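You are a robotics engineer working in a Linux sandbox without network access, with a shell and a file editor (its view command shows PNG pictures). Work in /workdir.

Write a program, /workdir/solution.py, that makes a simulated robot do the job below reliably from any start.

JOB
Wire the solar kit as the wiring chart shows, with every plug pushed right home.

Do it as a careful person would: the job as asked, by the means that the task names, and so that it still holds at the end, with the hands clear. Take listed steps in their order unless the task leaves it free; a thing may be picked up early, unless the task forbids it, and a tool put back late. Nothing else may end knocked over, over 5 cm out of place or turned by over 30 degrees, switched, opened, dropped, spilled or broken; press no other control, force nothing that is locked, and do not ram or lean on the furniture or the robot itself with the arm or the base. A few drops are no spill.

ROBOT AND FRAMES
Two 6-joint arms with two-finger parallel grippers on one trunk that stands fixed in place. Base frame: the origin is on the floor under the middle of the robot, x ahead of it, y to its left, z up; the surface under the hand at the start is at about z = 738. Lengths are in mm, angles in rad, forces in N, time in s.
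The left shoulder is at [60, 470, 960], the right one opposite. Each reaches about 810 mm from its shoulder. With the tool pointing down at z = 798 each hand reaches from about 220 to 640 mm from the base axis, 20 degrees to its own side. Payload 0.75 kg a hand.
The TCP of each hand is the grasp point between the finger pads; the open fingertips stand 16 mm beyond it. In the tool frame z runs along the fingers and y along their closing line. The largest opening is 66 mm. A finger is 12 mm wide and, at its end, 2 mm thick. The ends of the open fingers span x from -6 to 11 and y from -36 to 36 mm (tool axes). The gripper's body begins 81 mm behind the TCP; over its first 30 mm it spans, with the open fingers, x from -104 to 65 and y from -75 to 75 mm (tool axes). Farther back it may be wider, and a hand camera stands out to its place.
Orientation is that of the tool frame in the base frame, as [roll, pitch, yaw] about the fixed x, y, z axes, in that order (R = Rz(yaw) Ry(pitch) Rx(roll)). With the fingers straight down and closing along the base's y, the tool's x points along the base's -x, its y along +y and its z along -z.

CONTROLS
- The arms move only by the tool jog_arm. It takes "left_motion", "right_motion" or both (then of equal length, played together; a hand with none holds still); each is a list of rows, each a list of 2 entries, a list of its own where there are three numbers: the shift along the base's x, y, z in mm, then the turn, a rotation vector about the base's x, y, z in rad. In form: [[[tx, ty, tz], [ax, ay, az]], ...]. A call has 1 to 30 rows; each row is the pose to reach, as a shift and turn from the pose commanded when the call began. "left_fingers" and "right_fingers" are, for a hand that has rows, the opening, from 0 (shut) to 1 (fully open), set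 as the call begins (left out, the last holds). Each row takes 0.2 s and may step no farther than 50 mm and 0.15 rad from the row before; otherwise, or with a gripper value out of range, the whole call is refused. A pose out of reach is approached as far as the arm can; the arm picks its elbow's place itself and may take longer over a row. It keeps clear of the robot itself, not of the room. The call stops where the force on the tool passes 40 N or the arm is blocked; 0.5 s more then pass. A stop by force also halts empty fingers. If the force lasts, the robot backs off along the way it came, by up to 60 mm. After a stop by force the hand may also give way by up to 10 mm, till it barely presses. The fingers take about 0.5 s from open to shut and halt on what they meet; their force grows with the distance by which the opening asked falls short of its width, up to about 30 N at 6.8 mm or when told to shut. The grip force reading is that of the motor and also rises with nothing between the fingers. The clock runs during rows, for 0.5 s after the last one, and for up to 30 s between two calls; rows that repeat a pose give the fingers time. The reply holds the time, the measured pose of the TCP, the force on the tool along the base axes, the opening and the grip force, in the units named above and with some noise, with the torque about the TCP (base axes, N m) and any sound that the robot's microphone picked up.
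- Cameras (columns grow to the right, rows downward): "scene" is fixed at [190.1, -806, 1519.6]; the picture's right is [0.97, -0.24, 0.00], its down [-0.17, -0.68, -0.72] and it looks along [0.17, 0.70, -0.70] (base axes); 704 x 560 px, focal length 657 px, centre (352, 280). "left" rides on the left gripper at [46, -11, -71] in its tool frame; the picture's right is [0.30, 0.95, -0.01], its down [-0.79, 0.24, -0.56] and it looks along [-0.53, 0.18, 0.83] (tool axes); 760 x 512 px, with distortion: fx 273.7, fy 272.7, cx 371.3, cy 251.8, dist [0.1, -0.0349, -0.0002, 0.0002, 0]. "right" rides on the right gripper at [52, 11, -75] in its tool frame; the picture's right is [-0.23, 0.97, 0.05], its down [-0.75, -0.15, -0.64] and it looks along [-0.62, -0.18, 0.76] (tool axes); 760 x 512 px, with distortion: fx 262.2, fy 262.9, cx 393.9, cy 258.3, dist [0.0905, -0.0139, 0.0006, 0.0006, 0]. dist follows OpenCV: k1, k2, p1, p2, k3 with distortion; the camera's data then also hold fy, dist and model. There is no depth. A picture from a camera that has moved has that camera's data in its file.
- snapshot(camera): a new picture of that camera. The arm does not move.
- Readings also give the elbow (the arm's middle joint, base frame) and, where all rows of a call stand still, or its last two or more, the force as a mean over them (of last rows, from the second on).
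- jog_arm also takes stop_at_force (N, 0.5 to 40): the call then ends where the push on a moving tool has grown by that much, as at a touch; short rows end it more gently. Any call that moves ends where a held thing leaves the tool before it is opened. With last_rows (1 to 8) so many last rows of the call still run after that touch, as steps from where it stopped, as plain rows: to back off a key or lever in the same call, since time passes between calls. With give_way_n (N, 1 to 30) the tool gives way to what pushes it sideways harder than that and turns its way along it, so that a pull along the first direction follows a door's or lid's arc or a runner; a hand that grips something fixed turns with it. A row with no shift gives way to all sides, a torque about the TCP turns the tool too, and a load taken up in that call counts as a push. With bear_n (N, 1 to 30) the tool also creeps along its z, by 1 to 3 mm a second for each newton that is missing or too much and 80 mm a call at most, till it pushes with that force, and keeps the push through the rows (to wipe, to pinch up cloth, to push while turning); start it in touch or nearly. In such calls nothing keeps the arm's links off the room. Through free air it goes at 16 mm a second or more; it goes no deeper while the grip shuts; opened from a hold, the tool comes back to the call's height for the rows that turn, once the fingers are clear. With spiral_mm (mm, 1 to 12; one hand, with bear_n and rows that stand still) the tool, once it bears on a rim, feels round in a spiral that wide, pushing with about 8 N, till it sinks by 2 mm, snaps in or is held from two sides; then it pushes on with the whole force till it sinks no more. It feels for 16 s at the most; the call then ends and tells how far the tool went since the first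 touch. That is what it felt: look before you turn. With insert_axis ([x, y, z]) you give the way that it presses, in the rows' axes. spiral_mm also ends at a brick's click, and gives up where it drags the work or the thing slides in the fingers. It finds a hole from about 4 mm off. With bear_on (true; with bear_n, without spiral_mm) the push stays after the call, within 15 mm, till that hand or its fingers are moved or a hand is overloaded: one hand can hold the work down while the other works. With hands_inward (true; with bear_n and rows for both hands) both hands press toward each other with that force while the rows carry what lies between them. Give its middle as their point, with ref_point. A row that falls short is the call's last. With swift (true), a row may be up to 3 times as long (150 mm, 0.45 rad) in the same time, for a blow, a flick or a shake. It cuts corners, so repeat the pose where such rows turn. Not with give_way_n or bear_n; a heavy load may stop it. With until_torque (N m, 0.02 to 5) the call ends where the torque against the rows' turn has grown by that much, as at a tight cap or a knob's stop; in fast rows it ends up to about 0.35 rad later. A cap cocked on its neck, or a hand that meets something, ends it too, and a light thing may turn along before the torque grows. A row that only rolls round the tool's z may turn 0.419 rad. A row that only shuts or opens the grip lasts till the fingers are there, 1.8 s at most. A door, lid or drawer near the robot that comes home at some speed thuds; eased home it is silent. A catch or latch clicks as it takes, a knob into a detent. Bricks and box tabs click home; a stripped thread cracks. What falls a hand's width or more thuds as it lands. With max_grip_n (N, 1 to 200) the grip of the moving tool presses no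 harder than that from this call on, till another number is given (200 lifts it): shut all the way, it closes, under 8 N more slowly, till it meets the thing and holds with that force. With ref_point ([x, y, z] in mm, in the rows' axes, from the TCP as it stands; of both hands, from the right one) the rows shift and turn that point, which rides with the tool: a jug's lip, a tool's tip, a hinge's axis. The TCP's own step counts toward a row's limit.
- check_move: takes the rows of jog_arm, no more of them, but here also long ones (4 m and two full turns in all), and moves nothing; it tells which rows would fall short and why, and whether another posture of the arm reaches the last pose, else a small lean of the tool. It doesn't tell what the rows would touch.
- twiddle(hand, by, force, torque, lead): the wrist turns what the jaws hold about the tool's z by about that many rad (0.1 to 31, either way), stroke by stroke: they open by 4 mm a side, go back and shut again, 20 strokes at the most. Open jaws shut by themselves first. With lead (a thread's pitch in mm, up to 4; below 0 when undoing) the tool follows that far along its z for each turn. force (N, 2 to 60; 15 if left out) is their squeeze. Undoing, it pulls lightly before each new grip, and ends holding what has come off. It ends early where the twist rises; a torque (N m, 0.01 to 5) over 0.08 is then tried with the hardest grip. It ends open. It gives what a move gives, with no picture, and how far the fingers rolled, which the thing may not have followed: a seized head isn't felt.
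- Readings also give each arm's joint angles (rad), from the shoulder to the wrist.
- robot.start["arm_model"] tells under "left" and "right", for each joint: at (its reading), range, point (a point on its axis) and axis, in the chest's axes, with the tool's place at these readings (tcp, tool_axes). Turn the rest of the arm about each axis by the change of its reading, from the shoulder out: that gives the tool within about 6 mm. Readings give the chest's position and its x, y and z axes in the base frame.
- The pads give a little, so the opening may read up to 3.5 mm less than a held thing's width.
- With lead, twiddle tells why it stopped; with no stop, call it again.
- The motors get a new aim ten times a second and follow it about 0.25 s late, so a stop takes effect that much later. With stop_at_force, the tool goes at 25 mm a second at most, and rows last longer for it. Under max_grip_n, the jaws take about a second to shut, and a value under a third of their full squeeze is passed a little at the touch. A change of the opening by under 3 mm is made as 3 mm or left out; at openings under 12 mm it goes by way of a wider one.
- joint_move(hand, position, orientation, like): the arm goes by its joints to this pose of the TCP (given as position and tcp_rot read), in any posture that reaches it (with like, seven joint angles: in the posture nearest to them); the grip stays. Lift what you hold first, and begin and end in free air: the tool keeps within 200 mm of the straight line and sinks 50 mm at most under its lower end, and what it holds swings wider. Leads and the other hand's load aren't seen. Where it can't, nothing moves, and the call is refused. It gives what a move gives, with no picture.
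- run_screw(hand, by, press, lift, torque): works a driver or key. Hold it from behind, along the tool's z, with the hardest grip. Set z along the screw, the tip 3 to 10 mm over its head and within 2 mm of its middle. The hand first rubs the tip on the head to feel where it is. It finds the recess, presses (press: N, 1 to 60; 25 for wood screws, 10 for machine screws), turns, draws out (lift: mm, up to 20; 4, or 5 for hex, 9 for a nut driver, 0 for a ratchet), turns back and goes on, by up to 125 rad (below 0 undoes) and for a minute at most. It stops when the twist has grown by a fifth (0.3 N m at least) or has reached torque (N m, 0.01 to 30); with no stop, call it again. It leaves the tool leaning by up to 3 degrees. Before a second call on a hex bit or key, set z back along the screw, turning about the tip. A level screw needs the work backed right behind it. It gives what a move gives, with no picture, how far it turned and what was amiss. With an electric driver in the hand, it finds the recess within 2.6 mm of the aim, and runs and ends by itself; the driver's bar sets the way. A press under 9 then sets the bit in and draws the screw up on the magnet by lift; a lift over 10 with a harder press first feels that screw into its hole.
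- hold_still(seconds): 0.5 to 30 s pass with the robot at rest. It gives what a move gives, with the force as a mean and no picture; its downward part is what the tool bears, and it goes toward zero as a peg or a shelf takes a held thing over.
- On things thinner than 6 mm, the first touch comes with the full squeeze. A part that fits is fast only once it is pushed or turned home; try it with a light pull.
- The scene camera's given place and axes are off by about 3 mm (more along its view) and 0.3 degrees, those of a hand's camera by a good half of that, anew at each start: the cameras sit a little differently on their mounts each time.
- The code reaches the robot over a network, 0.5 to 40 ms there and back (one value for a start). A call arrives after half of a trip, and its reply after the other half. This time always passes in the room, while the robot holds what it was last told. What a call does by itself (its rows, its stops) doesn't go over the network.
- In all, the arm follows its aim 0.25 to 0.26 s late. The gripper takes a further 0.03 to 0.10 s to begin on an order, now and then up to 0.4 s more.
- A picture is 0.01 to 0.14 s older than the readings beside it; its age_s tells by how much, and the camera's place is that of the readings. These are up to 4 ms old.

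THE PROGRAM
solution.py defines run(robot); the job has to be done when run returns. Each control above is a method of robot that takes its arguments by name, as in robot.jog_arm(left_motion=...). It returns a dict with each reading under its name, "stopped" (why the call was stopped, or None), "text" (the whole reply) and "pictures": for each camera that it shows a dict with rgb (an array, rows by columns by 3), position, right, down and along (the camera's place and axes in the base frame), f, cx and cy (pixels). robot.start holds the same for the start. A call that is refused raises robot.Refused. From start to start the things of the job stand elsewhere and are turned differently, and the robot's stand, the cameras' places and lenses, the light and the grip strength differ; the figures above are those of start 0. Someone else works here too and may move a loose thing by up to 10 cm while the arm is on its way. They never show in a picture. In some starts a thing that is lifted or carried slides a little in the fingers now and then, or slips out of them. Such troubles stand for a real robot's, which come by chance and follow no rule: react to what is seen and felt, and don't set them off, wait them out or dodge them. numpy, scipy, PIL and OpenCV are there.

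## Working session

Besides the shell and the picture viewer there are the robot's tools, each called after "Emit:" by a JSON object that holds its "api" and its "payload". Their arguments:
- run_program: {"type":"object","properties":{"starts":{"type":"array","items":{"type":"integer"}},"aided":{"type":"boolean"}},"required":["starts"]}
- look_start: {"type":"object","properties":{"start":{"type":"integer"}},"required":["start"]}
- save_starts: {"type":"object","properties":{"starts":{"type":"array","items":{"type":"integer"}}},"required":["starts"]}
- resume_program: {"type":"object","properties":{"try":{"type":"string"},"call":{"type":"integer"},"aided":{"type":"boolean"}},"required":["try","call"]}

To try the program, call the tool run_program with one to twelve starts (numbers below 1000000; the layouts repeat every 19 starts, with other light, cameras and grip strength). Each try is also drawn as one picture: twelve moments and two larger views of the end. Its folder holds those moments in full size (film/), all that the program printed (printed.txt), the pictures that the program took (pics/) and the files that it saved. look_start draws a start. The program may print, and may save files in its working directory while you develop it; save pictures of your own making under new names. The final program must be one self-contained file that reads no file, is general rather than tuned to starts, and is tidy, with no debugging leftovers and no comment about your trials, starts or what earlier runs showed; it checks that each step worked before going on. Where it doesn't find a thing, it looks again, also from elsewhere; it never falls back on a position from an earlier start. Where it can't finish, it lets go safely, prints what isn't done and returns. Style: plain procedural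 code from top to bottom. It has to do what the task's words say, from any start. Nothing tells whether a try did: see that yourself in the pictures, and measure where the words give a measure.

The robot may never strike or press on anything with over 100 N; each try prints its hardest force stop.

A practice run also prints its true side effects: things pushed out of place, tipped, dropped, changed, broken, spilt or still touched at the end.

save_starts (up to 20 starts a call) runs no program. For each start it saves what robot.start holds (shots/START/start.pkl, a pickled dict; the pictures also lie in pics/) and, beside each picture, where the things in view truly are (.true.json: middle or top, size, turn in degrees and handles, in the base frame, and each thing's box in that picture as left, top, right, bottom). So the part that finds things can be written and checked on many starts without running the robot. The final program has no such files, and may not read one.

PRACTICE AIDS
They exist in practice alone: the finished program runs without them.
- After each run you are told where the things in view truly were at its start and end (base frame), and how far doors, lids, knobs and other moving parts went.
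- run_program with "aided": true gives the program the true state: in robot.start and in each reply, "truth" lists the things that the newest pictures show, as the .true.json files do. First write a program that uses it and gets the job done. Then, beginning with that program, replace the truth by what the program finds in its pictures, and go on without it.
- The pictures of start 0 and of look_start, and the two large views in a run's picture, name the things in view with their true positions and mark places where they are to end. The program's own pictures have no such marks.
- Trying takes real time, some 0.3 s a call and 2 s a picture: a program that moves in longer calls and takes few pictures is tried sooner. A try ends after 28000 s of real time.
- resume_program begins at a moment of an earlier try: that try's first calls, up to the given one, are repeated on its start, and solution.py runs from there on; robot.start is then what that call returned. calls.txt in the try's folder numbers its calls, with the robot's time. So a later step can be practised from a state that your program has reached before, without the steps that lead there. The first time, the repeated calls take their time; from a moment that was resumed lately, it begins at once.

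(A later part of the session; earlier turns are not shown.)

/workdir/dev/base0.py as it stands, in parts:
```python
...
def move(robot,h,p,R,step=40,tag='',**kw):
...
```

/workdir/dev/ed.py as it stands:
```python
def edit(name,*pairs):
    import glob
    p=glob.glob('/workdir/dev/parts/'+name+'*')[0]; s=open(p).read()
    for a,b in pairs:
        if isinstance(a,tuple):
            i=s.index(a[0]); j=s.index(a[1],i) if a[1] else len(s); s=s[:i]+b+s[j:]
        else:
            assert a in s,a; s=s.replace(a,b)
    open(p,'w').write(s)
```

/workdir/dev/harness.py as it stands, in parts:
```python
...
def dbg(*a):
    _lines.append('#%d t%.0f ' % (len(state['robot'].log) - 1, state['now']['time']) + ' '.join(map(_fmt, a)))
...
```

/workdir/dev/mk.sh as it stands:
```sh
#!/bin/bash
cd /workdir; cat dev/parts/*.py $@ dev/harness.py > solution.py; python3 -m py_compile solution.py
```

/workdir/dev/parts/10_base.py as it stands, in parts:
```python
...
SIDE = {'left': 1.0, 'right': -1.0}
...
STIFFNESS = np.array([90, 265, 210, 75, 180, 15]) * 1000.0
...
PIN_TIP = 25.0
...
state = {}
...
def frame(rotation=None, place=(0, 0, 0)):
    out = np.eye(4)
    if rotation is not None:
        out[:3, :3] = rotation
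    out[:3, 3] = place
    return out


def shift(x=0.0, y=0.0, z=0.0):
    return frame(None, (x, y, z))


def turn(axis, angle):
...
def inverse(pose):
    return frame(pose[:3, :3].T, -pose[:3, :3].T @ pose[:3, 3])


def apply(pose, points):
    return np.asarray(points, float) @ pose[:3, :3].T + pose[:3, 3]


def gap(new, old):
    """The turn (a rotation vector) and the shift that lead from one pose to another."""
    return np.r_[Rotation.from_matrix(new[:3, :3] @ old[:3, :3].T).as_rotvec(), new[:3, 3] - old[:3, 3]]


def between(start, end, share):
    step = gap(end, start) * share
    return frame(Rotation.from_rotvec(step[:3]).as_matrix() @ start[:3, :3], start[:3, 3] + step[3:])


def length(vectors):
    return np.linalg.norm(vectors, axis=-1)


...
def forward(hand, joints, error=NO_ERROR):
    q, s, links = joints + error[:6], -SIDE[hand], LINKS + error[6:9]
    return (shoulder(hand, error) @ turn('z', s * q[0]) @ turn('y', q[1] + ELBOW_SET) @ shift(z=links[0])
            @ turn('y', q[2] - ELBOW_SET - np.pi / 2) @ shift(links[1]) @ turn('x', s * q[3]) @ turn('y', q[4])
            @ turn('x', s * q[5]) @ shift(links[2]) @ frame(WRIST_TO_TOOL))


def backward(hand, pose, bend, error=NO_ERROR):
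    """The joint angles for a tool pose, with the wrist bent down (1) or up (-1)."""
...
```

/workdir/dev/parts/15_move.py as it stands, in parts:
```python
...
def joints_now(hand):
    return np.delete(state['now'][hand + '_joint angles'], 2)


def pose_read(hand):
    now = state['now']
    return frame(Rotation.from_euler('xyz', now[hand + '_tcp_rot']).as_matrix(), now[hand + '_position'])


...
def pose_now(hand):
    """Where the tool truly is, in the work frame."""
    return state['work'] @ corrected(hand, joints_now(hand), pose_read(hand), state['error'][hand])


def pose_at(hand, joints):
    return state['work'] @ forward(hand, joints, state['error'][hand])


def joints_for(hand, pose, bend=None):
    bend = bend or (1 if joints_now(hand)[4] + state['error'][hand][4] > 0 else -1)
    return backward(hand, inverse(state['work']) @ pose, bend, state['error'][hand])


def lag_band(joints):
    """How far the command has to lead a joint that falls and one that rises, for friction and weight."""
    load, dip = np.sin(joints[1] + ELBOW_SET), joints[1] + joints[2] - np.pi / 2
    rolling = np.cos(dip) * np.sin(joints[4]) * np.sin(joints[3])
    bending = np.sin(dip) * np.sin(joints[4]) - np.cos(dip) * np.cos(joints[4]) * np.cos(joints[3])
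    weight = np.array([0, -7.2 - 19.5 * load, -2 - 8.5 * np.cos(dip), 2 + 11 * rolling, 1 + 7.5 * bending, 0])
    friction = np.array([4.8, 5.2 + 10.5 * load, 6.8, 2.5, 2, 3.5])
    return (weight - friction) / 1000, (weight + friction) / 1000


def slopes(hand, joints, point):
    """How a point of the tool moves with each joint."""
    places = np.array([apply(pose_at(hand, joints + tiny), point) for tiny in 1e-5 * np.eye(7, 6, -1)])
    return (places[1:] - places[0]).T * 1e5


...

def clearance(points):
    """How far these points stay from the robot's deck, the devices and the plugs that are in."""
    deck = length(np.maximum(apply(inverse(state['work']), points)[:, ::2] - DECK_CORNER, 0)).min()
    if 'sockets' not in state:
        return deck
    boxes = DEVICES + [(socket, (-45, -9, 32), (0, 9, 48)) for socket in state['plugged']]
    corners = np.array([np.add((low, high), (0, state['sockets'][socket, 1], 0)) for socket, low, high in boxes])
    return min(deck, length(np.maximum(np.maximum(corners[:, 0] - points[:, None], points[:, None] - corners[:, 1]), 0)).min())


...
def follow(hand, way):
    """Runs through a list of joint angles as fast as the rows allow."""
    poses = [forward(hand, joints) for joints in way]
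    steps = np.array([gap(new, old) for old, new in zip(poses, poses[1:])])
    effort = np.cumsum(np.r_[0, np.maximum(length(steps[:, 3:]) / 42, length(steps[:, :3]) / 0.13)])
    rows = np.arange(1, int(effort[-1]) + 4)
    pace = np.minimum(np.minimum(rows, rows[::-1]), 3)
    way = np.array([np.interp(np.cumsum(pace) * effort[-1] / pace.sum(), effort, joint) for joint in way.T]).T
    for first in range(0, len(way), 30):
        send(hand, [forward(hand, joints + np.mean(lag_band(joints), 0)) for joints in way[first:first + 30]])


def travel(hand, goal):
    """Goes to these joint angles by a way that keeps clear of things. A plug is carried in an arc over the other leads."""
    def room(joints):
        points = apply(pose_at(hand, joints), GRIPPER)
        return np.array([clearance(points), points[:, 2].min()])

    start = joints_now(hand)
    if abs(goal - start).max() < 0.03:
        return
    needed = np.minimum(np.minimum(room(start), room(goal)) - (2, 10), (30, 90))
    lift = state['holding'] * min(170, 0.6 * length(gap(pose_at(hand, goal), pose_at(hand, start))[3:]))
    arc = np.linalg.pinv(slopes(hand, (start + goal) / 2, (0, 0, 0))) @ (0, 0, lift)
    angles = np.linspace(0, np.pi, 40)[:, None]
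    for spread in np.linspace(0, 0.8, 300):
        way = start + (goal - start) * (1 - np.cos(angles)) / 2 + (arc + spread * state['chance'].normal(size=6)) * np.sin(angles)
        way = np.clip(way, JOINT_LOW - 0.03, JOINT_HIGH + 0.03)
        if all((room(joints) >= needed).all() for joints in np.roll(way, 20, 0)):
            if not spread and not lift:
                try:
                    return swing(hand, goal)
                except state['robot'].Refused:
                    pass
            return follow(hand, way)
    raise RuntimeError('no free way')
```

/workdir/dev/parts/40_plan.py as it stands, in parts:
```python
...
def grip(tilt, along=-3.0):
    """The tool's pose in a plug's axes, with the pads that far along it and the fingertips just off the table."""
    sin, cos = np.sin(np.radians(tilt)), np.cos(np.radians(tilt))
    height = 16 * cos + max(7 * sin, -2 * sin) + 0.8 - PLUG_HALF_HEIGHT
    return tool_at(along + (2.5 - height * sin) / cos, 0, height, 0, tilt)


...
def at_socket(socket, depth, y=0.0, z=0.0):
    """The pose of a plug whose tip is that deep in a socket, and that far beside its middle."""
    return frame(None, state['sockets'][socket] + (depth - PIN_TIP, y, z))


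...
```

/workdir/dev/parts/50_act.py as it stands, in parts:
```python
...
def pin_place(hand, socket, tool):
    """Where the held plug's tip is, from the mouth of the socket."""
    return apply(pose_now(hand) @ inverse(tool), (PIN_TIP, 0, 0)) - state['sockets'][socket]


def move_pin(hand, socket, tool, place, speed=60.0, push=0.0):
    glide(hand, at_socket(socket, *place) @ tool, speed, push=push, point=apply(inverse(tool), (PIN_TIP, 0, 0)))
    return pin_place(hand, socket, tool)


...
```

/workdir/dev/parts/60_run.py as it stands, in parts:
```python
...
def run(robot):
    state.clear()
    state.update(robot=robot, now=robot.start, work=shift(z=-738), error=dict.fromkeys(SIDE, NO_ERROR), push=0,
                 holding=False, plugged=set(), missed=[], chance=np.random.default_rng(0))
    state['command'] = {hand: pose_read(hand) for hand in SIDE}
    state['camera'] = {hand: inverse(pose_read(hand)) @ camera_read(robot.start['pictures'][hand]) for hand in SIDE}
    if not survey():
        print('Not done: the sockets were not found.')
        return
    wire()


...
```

View /workdir/v/b.jpg

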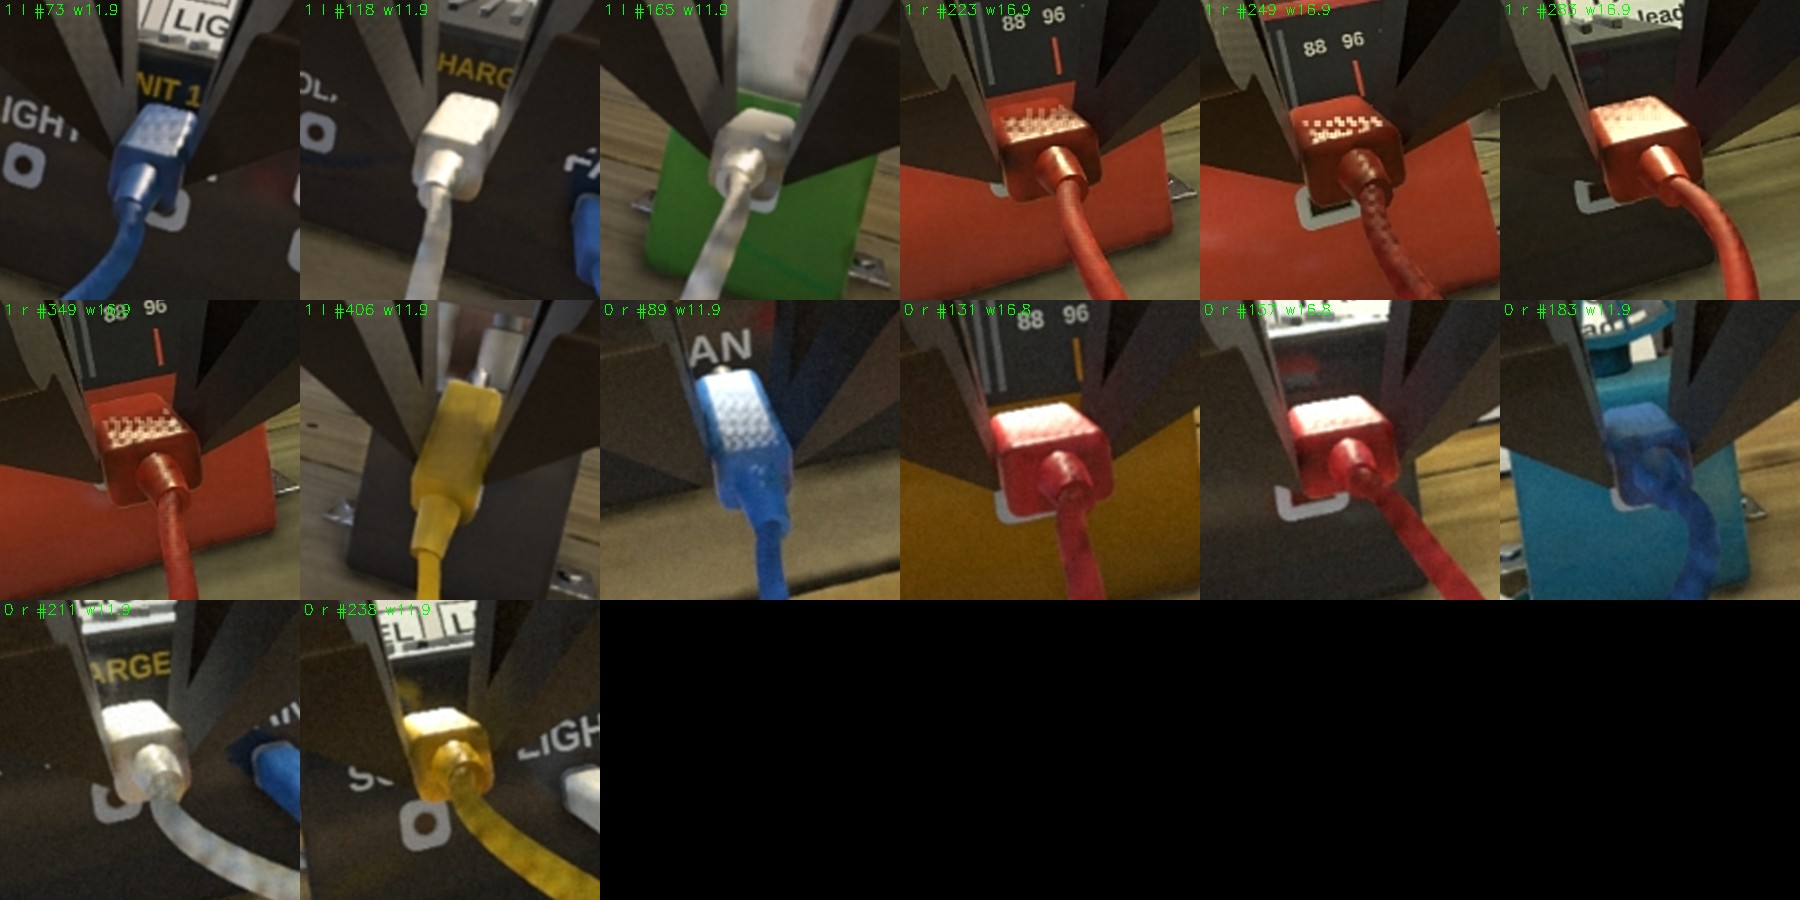

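View /workdir/v/a.jpg

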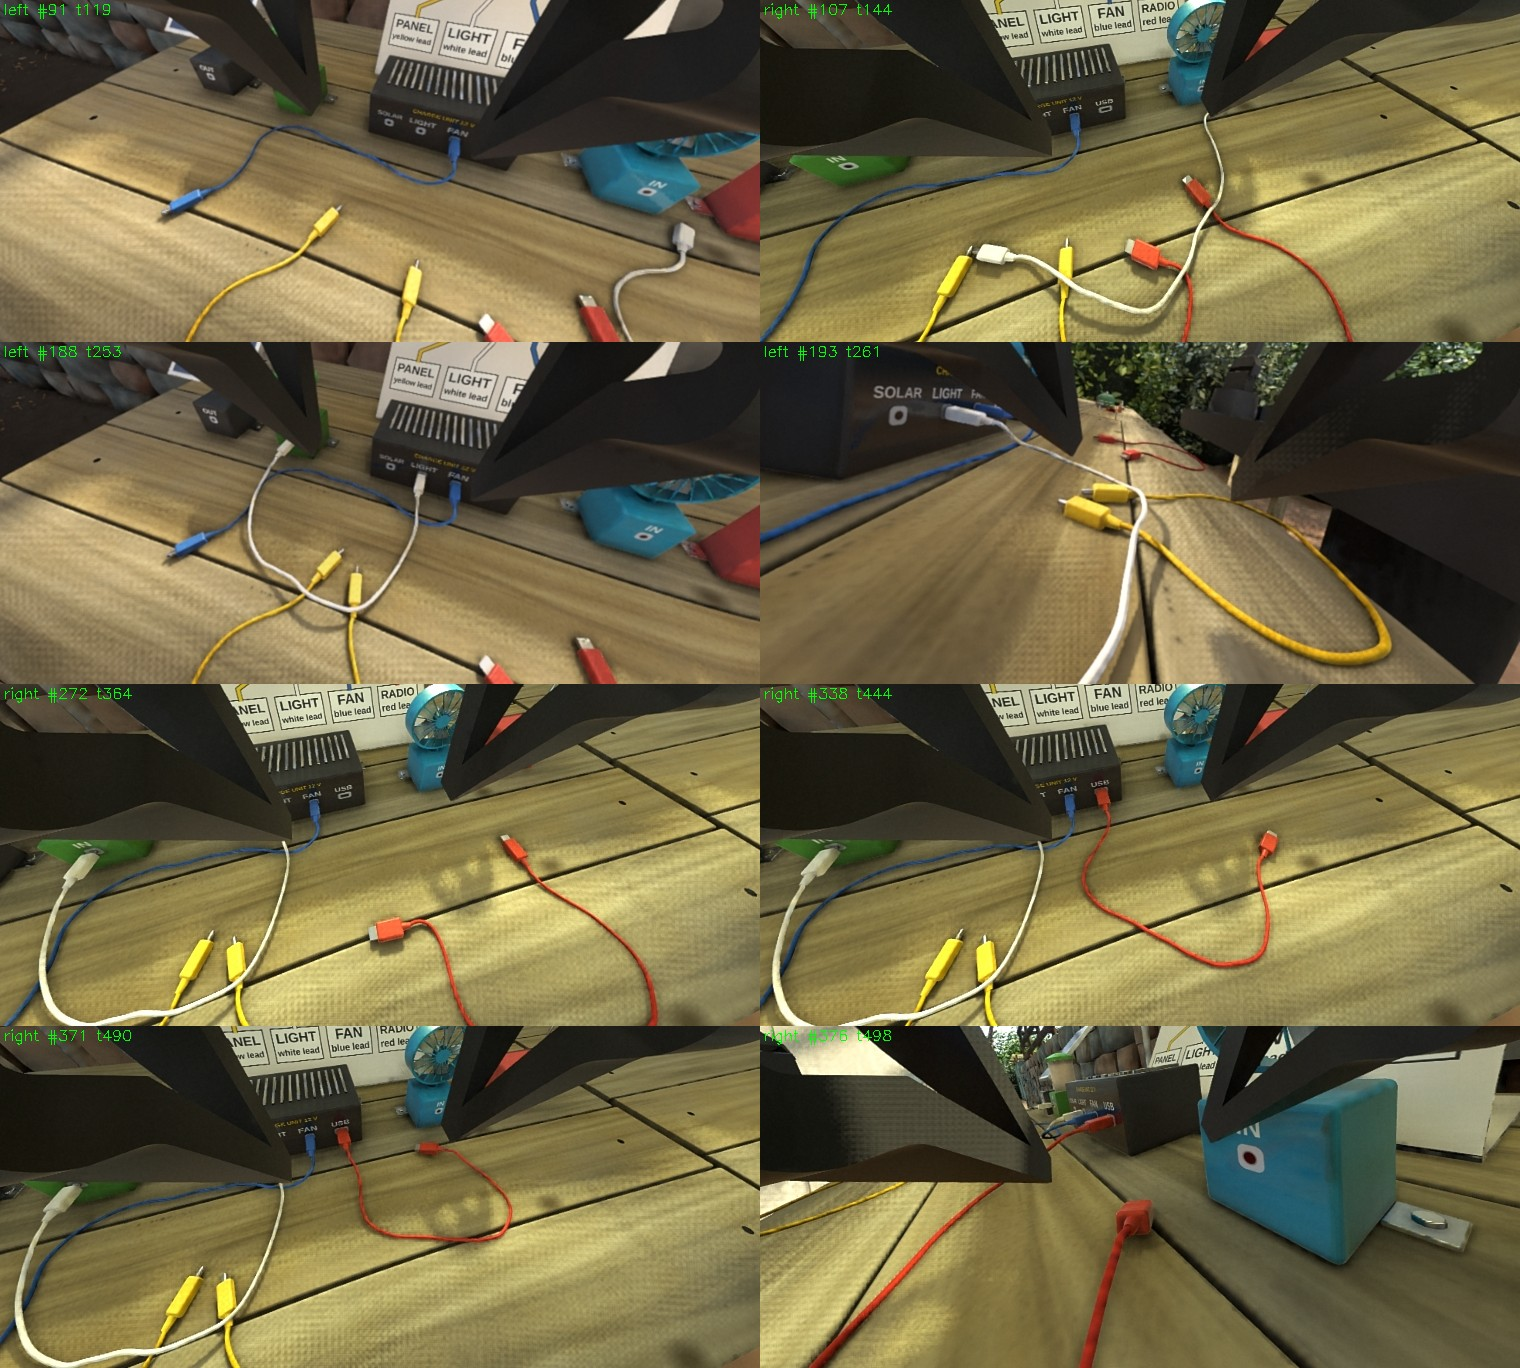

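```bash
cd /workdir && python3 - <<'E'
exec(open('/workdir/dev/ed.py').read())
edit('15',(("def joints_for","def lag_band"),'''def joints_for(hand, pose, bend):
    return backward(hand, inverse(state['work']) @ pose, bend, state['error'][hand])


'''),
(("def slopes","def clearance"),'''def slopes(hand, joints, point=(0, 0, 0)):
    """How the tool turns, and how a point of it shifts, with each joint."""
    poses = [pose_at(hand, joints + tiny) @ shift(*point) for tiny in 1e-5 * np.eye(7, 6, -1)]
    return np.array([gap(pose, poses[0]) for pose in poses[1:]]).T * 1e5


def joints_near(hand, joints, pose):
    """The joint angles for a pose close by. With a straight wrist the tool's turn gives way, and not its place."""
    weights = np.array([100, 100, 100, 1, 1, 1])
    slope = slopes(hand, joints) * weights[:, None]
    for _ in range(3):
        joints = joints + np.linalg.solve(slope.T @ slope + 50 * np.eye(6), slope.T @ (gap(pose, pose_at(hand, joints)) * weights))
    return joints


def note_move(hand, aim, reply):
    """Keeps the readings, the commanded joint angles and the sounds of a move. A move that was stopped ends the step."""
    state['now'] = reply
    state['aim'][hand] = joints_now(hand) if reply['stopped'] else aim
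    state['heard'] += [sound for sound in ('snap', 'pop') if sound in reply['text']]
    if reply['stopped']:
        state['push'] = 0
        raise RuntimeError(reply['stopped'])


def send(hand, aims, width=None):
    """Plays a list of commanded joint angles as rows."""
    steps = [gap(forward(hand, aim), forward(hand, state['aim'][hand])) for aim in aims]
    arguments = {hand + '_motion': [[step[3:].tolist(), step[:3].tolist()] for step in steps]}
    if width is not None:
        arguments[hand + '_fingers'] = width / 66
    note_move(hand, aims[-1], state['robot'].jog_arm(**arguments))


def set_fingers(hand, width):
    send(hand, [state['aim'][hand]] * 2, width)


def swing(hand, joints):
    """Goes to these joint angles in one move."""
    aim = joints + np.mean(lag_band(joints), 0)
    pose = forward(hand, aim)
    note_move(hand, aim, state['robot'].joint_move(hand=hand, position=pose[:3, 3].tolist(), like=np.insert(aim, 2, 0).tolist(),
                                                   orientation=Rotation.from_matrix(pose[:3, :3]).as_euler('xyz').tolist()))


def trace(hand, poses, width=None, push=0.0, point=(0, 0, 0)):
    """Takes the tool through these poses, one a row, with the command leading each joint by its lag.

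    With a push, the given point of the tool comes to bear toward the sockets with that many newtons."""
    joints = joints_now(hand)
    slack = inverse(pose_now(hand)) @ pose_at(hand, joints)
    per_newton = slopes(hand, joints, point)[3] / STIFFNESS
    lead, aims = state['aim'][hand] - joints - state['push'] * per_newton, []
    for pose, force in zip(poses, np.linspace(state['push'], push, len(poses) + 1)[1:]):
        before, joints = joints, joints_near(hand, joints, pose @ slack)
        lead = np.clip(lead + 30 * (joints - before), *lag_band(joints))
        aims.append(joints + lead + force * per_newton)
    state['push'] = push
    send(hand, aims, width)


def glide(hand, target, speed=120.0, width=None, push=0.0, point=(0, 0, 0)):
    """Moves the tool along a straight line, easing in and out."""
    start = pose_now(hand)
    step = gap(target, start)
    rows = int(min(30, 1 + np.ceil(max(length(step[3:]) / speed, length(step[:3]) / 0.36, abs(push - state['push']) / 25) / 0.2)))
    trace(hand, [between(start, target, share) for share in (1 - np.cos(np.pi * np.arange(1, rows + 1) / rows)) / 2], width, push, point)


'''),
("send(hand, [forward(hand, joints + np.mean(lag_band(joints), 0)) for","send(hand, [joints + np.mean(lag_band(joints), 0) for"),
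("slopes(hand, (start + goal) / 2, (0, 0, 0)))","slopes(hand, (start + goal) / 2)[3:])"))
edit('60',("state['command'] = {hand: pose_read(hand) for hand in SIDE}","state['aim'] = {hand: joints_now(hand) for hand in SIDE}"),("missed=[],","missed=[], heard=[],"))
E
cat > dev/exp4.py <<'E'

RESUME=('019_start1',152)
def resumed():
    h='left'; socket=1; state['heard']=[]; state['aim']={a:joints_now(a) for a in SIDE}
    tool=grip(45); place=pin_place(h,socket,tool); dbg('start',place)
    tool=shift(*(place-[2.9,.7,.9]))@tool; tool=shift(25)@turn('y',np.radians(3.8))@turn('z',np.radians(-1.8))@shift(-25)@tool
    swing(h,joints_now(h)); place=pin_place(h,socket,tool); dbg('start',place,57*gap(pose_now(h),at_socket(1,0)@tool)[:3])
    line=np.array([.7,.9]); point=apply(inverse(tool),(PIN_TIP,0,0))
    def sway(depth,push,a,n=8):
        P=[frame(None,state['sockets'][socket]+(depth,*line))@turn('y',a*np.sin(t))@turn('z',a*np.sin(2*t))@shift(-PIN_TIP)@tool for t in np.arange(1,n+1)*2*np.pi/n]
        trace(h,P,None,push,point)
    for a in (.06,0,.03,.1,0):
        dbg('AMP',a); state['heard']=[]
        for push in (6,9,12,15,18,21,24):
            sway(place[0]+1.5,push,a); place=pin_place(h,socket,tool)
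            dbg(push,place,57*gap(pose_now(h),at_socket(1,0)@tool)[:3],state['work'][:3,:3]@state['now'][h+'_force'],np.array(state['now'][h+'_torque'])*10)
            if state['heard']: break
        sway(place[0],0,0,4); place=pin_place(h,socket,tool); state['heard']=[]
        for push in (-4,-7,-10,-13,-16,-19):
            sway(place[0]-1,push,.06); place=pin_place(h,socket,tool); dbg(push,place)
            if place[0]<4: break
        move_pin(h,socket,tool,(-3,*line)); place=move_pin(h,socket,tool,(3,*line),15,4)
E
grep checkpoint runs/019_start1/dbg.txt | tr '\n' ' '; dev/mk.sh dev/exp4.py
```

```text
#60 t67 checkpoint #89 t118 checkpoint #105 t142 checkpoint #136 t182 checkpoint #152 t205 checkpoint #186 t250 checkpoint #198 t266 checkpoint #210 t283 checkpoint #270 t361 checkpoint #336 t442 checkpoint #369 t487 checkpoint #381 t504 checkpoint #393 t520 checkpoint #415 t549 checkpoint #427 t564 checkpoint #439 t580 checkpoint 
```

Emit:
{"api": "resume_program", "payload": {"try": "019_start1", "call": 171}}

```text
start 1: the program ran to its end; ended at 358 s after 65 calls; force stops 0; side effects: sk white lead a is still touched; picture: runs/020_start1/film.png
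truly, at the start (base frame, mm): yellow lead middle [270.0, 100.0, 744.0]; yellow plug middle [392.0, 124.0, 748.0], turned -111.0 degrees; yellow plug middle [370.0, 14.0, 748.0], turned -93.0 degrees; white lead middle [417.0, -269.0, 744.0]; white plug middle [537.0, -279.0, 748.0], turned -118.0 degrees; white plug middle [502.0, -384.0, 748.0], turned -103.0 degrees; blue lead middle [254.0, 414.0, 744.0]; blue plug middle [373.0, 411.0, 748.0], turned -130.0 degrees; blue plug middle [351.0, 331.0, 748.0], turned -119.0 degrees; red lead middle [287.0, -162.0, 744.0]; red plug middle [359.0, -73.0, 748.0], turned -33.0 degrees; red plug middle [405.0, -158.0, 748.0], turned -70.0 degrees
truly, at the end (base frame, mm): yellow lead middle [277.0, 111.0, 744.0]; yellow plug middle [392.0, 124.0, 748.0], turned -111.0 degrees; yellow plug middle [380.0, 84.0, 748.0], turned -72.0 degrees; white lead middle [409.0, 145.0, 759.0]; white plug middle [514.0, 268.0, 783.0], turned -90.0 degrees; white plug middle [529.0, 43.0, 781.0], turned 92.0 degrees; blue lead middle [484.0, 163.0, 750.0]; blue plug middle [534.0, -7.0, 782.0], turned -87.0 degrees; blue plug middle [356.0, 296.0, 748.0], turned 56.0 degrees; red lead middle [287.0, -163.0, 744.0]; red plug middle [359.0, -73.0, 748.0], turned -34.0 degrees; red plug middle [405.0, -158.0, 748.0], turned -69.0 degrees; wiring chart middle [811.0, -51.0, 884.0], turned -90.0 degrees
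```

```bash
cd /workdir && d=$(ls -d runs/* | tail -1); echo $d; cut -c1-200 $d/dbg.txt
```

```text
runs/020_start1
#0 t231 start [6.4 0.8 0.8]
#1 t232 start [2.9 1.0 1.2] [0.3 0.3 0.3]
#1 t232 AMP 0.06
#2 t234 6 [4.2 0.7 1.0] [0.3 -0.1 -0.5] [-8.4 0.8 4.1] [0.3 -0.1 0.5]
#3 t236 9 [5.7 0.5 0.7] [-0.0 -0.1 -0.3] [-14.5 3.1 7.7] [0.3 -0.3 0.1]
#4 t238 12 [7.3 0.7 0.3] [0.3 0.0 -0.4] [-14.7 1.4 5.7] [-0.3 0.0 -0.2]
#5 t238 TEXT [heard: snap]
#5 t241 15 [9.9 0.5 0.2] [-0.1 -0.2 -0.3] [-15.2 1.0 4.3] [0.0 0.4 0.0]
#7 t244 -4 [8.6 0.8 0.6]
#8 t246 -7 [7.8 0.8 0.8]
#9 t248 -10 [6.7 0.8 0.7]
#10 t250 -13 [5.3 1.1 0.8]
#11 t250 TEXT [heard: pop]
#11 t253 -16 [-16.9 -9.1 -14.5]
#13 t255 AMP 0
#14 t258 6 [2.8 0.3 1.2] [-0.0 0.1 -0.2] [-9.2 3.2 2.9] [0.2 1.1 0.1]
#15 t260 9 [3.7 0.4 1.1] [-0.2 0.3 0.3] [-11.9 3.3 3.9] [0.0 0.3 0.8]
#16 t262 12 [4.4 0.6 1.0] [-0.2 0.1 0.2] [-17.3 2.8 5.1] [0.3 1.0 0.2]
#17 t264 15 [4.7 0.5 1.0] [-0.1 0.3 -0.0] [-20.2 3.2 3.0] [-0.4 1.9 0.2]
#18 t266 18 [5.9 0.2 0.6] [-0.3 0.1 0.1] [-22.3 4.4 4.4] [-0.1 1.7 0.5]
#19 t268 21 [6.0 0.2 0.4] [-0.1 0.3 0.0] [-24.0 3.4 4.7] [0.3 2.0 -0.1]
#20 t270 24 [7.1 0.2 0.7] [-0.4 -0.0 0.2] [-26.9 3.9 0.4] [-0.1 3.3 1.0]
#22 t274 -4 [6.4 0.8 0.7]
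#23 t276 -7 [5.7 1.0 1.1]
#24 t278 -10 [1.0 1.0 0.1]
#26 t281 AMP 0.03
#27 t283 6 [3.6 0.6 0.6] [0.3 0.1 -0.1] [-8.4 2.1 3.1] [-0.1 0.7 -0.5]
#28 t285 9 [4.7 0.6 0.2] [-0.1 -0.0 -0.3] [-12.7 1.3 5.0] [0.8 -0.1 0.9]
#29 t288 12 [5.2 0.6 0.4] [0.0 0.2 -0.1] [-16.0 2.9 7.1] [0.4 0.1 0.1]
#30 t290 15 [6.2 0.5 0.2] [-0.1 -0.0 -0.4] [-17.8 1.2 3.3] [0.0 1.3 0.0]
#31 t290 TEXT [heard: snap]
#31 t292 18 [8.4 0.6 0.3] [-0.1 0.0 -0.3] [-15.2 -0.3 -1.6] [-0.9 1.7 -0.2]
#33 t295 -4 [7.7 0.8 0.7]
#34 t297 -7 [6.7 1.1 0.5]
#35 t300 -10 [5.9 0.9 0.3]
#36 t300 TEXT [heard: pop]
#36 t302 -13 [-10.9 -9.8 -9.8]
#38 t305 AMP 0.10
#39 t307 6 [3.3 0.7 0.7] [-0.0 0.2 -0.2] [-1.7 -0.5 -3.8] [0.3 0.3 -0.2]
#40 t309 9 [4.9 0.5 0.5] [0.0 0.2 -0.6] [-7.1 1.2 -1.3] [0.1 0.7 -0.3]
#41 t311 12 [6.0 0.8 0.7] [0.2 0.1 -0.6] [-9.4 -0.4 -2.4] [-0.2 0.3 0.0]
#42 t313 15 [8.2 0.5 0.2] [-0.1 0.0 -0.3] [-11.5 -1.1 -3.1] [-0.4 1.6 -1.1]
#43 t313 TEXT [heard: snap]
#43 t316 18 [10.8 0.1 0.5] [0.2 0.2 -0.7] [-14.3 -0.7 -1.5] [0.0 0.9 0.1]
#45 t319 -4 [9.8 0.5 0.8]
#46 t321 -7 [8.9 0.6 1.0]
#47 t324 -10 [8.0 0.9 0.3]
#48 t326 -13 [6.8 0.8 0.3]
#49 t326 TEXT [heard: pop]
#49 t328 -16 [-15.1 -11.0 -15.2]
#51 t331 AMP 0
#52 t333 6 [3.6 0.9 0.0] [-0.3 0.1 0.2] [-7.5 1.8 0.7] [-0.4 1.3 0.3]
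#53 t335 9 [4.8 0.7 0.1] [-0.2 0.0 0.2] [-10.4 1.7 0.9] [-0.4 1.7 -0.3]
#54 t337 12 [5.3 0.6 -0.1] [0.0 0.2 -0.1] [-14.3 2.6 3.2] [0.3 0.6 0.7]
#55 t339 15 [6.1 0.7 -0.3] [-0.0 0.2 0.2] [-17.5 2.8 4.3] [0.2 1.0 0.5]
#56 t342 18 [6.7 0.4 -0.5] [-0.5 0.5 0.2] [-19.7 1.0 -0.5] [-0.2 1.8 -0.2]
#57 t344 21 [7.0 0.4 -0.4] [-0.3 0.4 -0.1] [-20.5 3.3 2.3] [-1.1 2.5 -0.2]
#58 t346 24 [9.3 0.5 0.5] [-0.3 0.2 0.2] [-20.1 1.3 -3.7] [-0.8 4.1 -0.6]
#60 t349 -4 [8.4 0.7 1.2]
#61 t351 -7 [7.7 0.6 0.7]
#62 t354 -10 [6.7 0.9 1.3]
#63 t356 -13 [-10.1 -10.9 -8.3]
```

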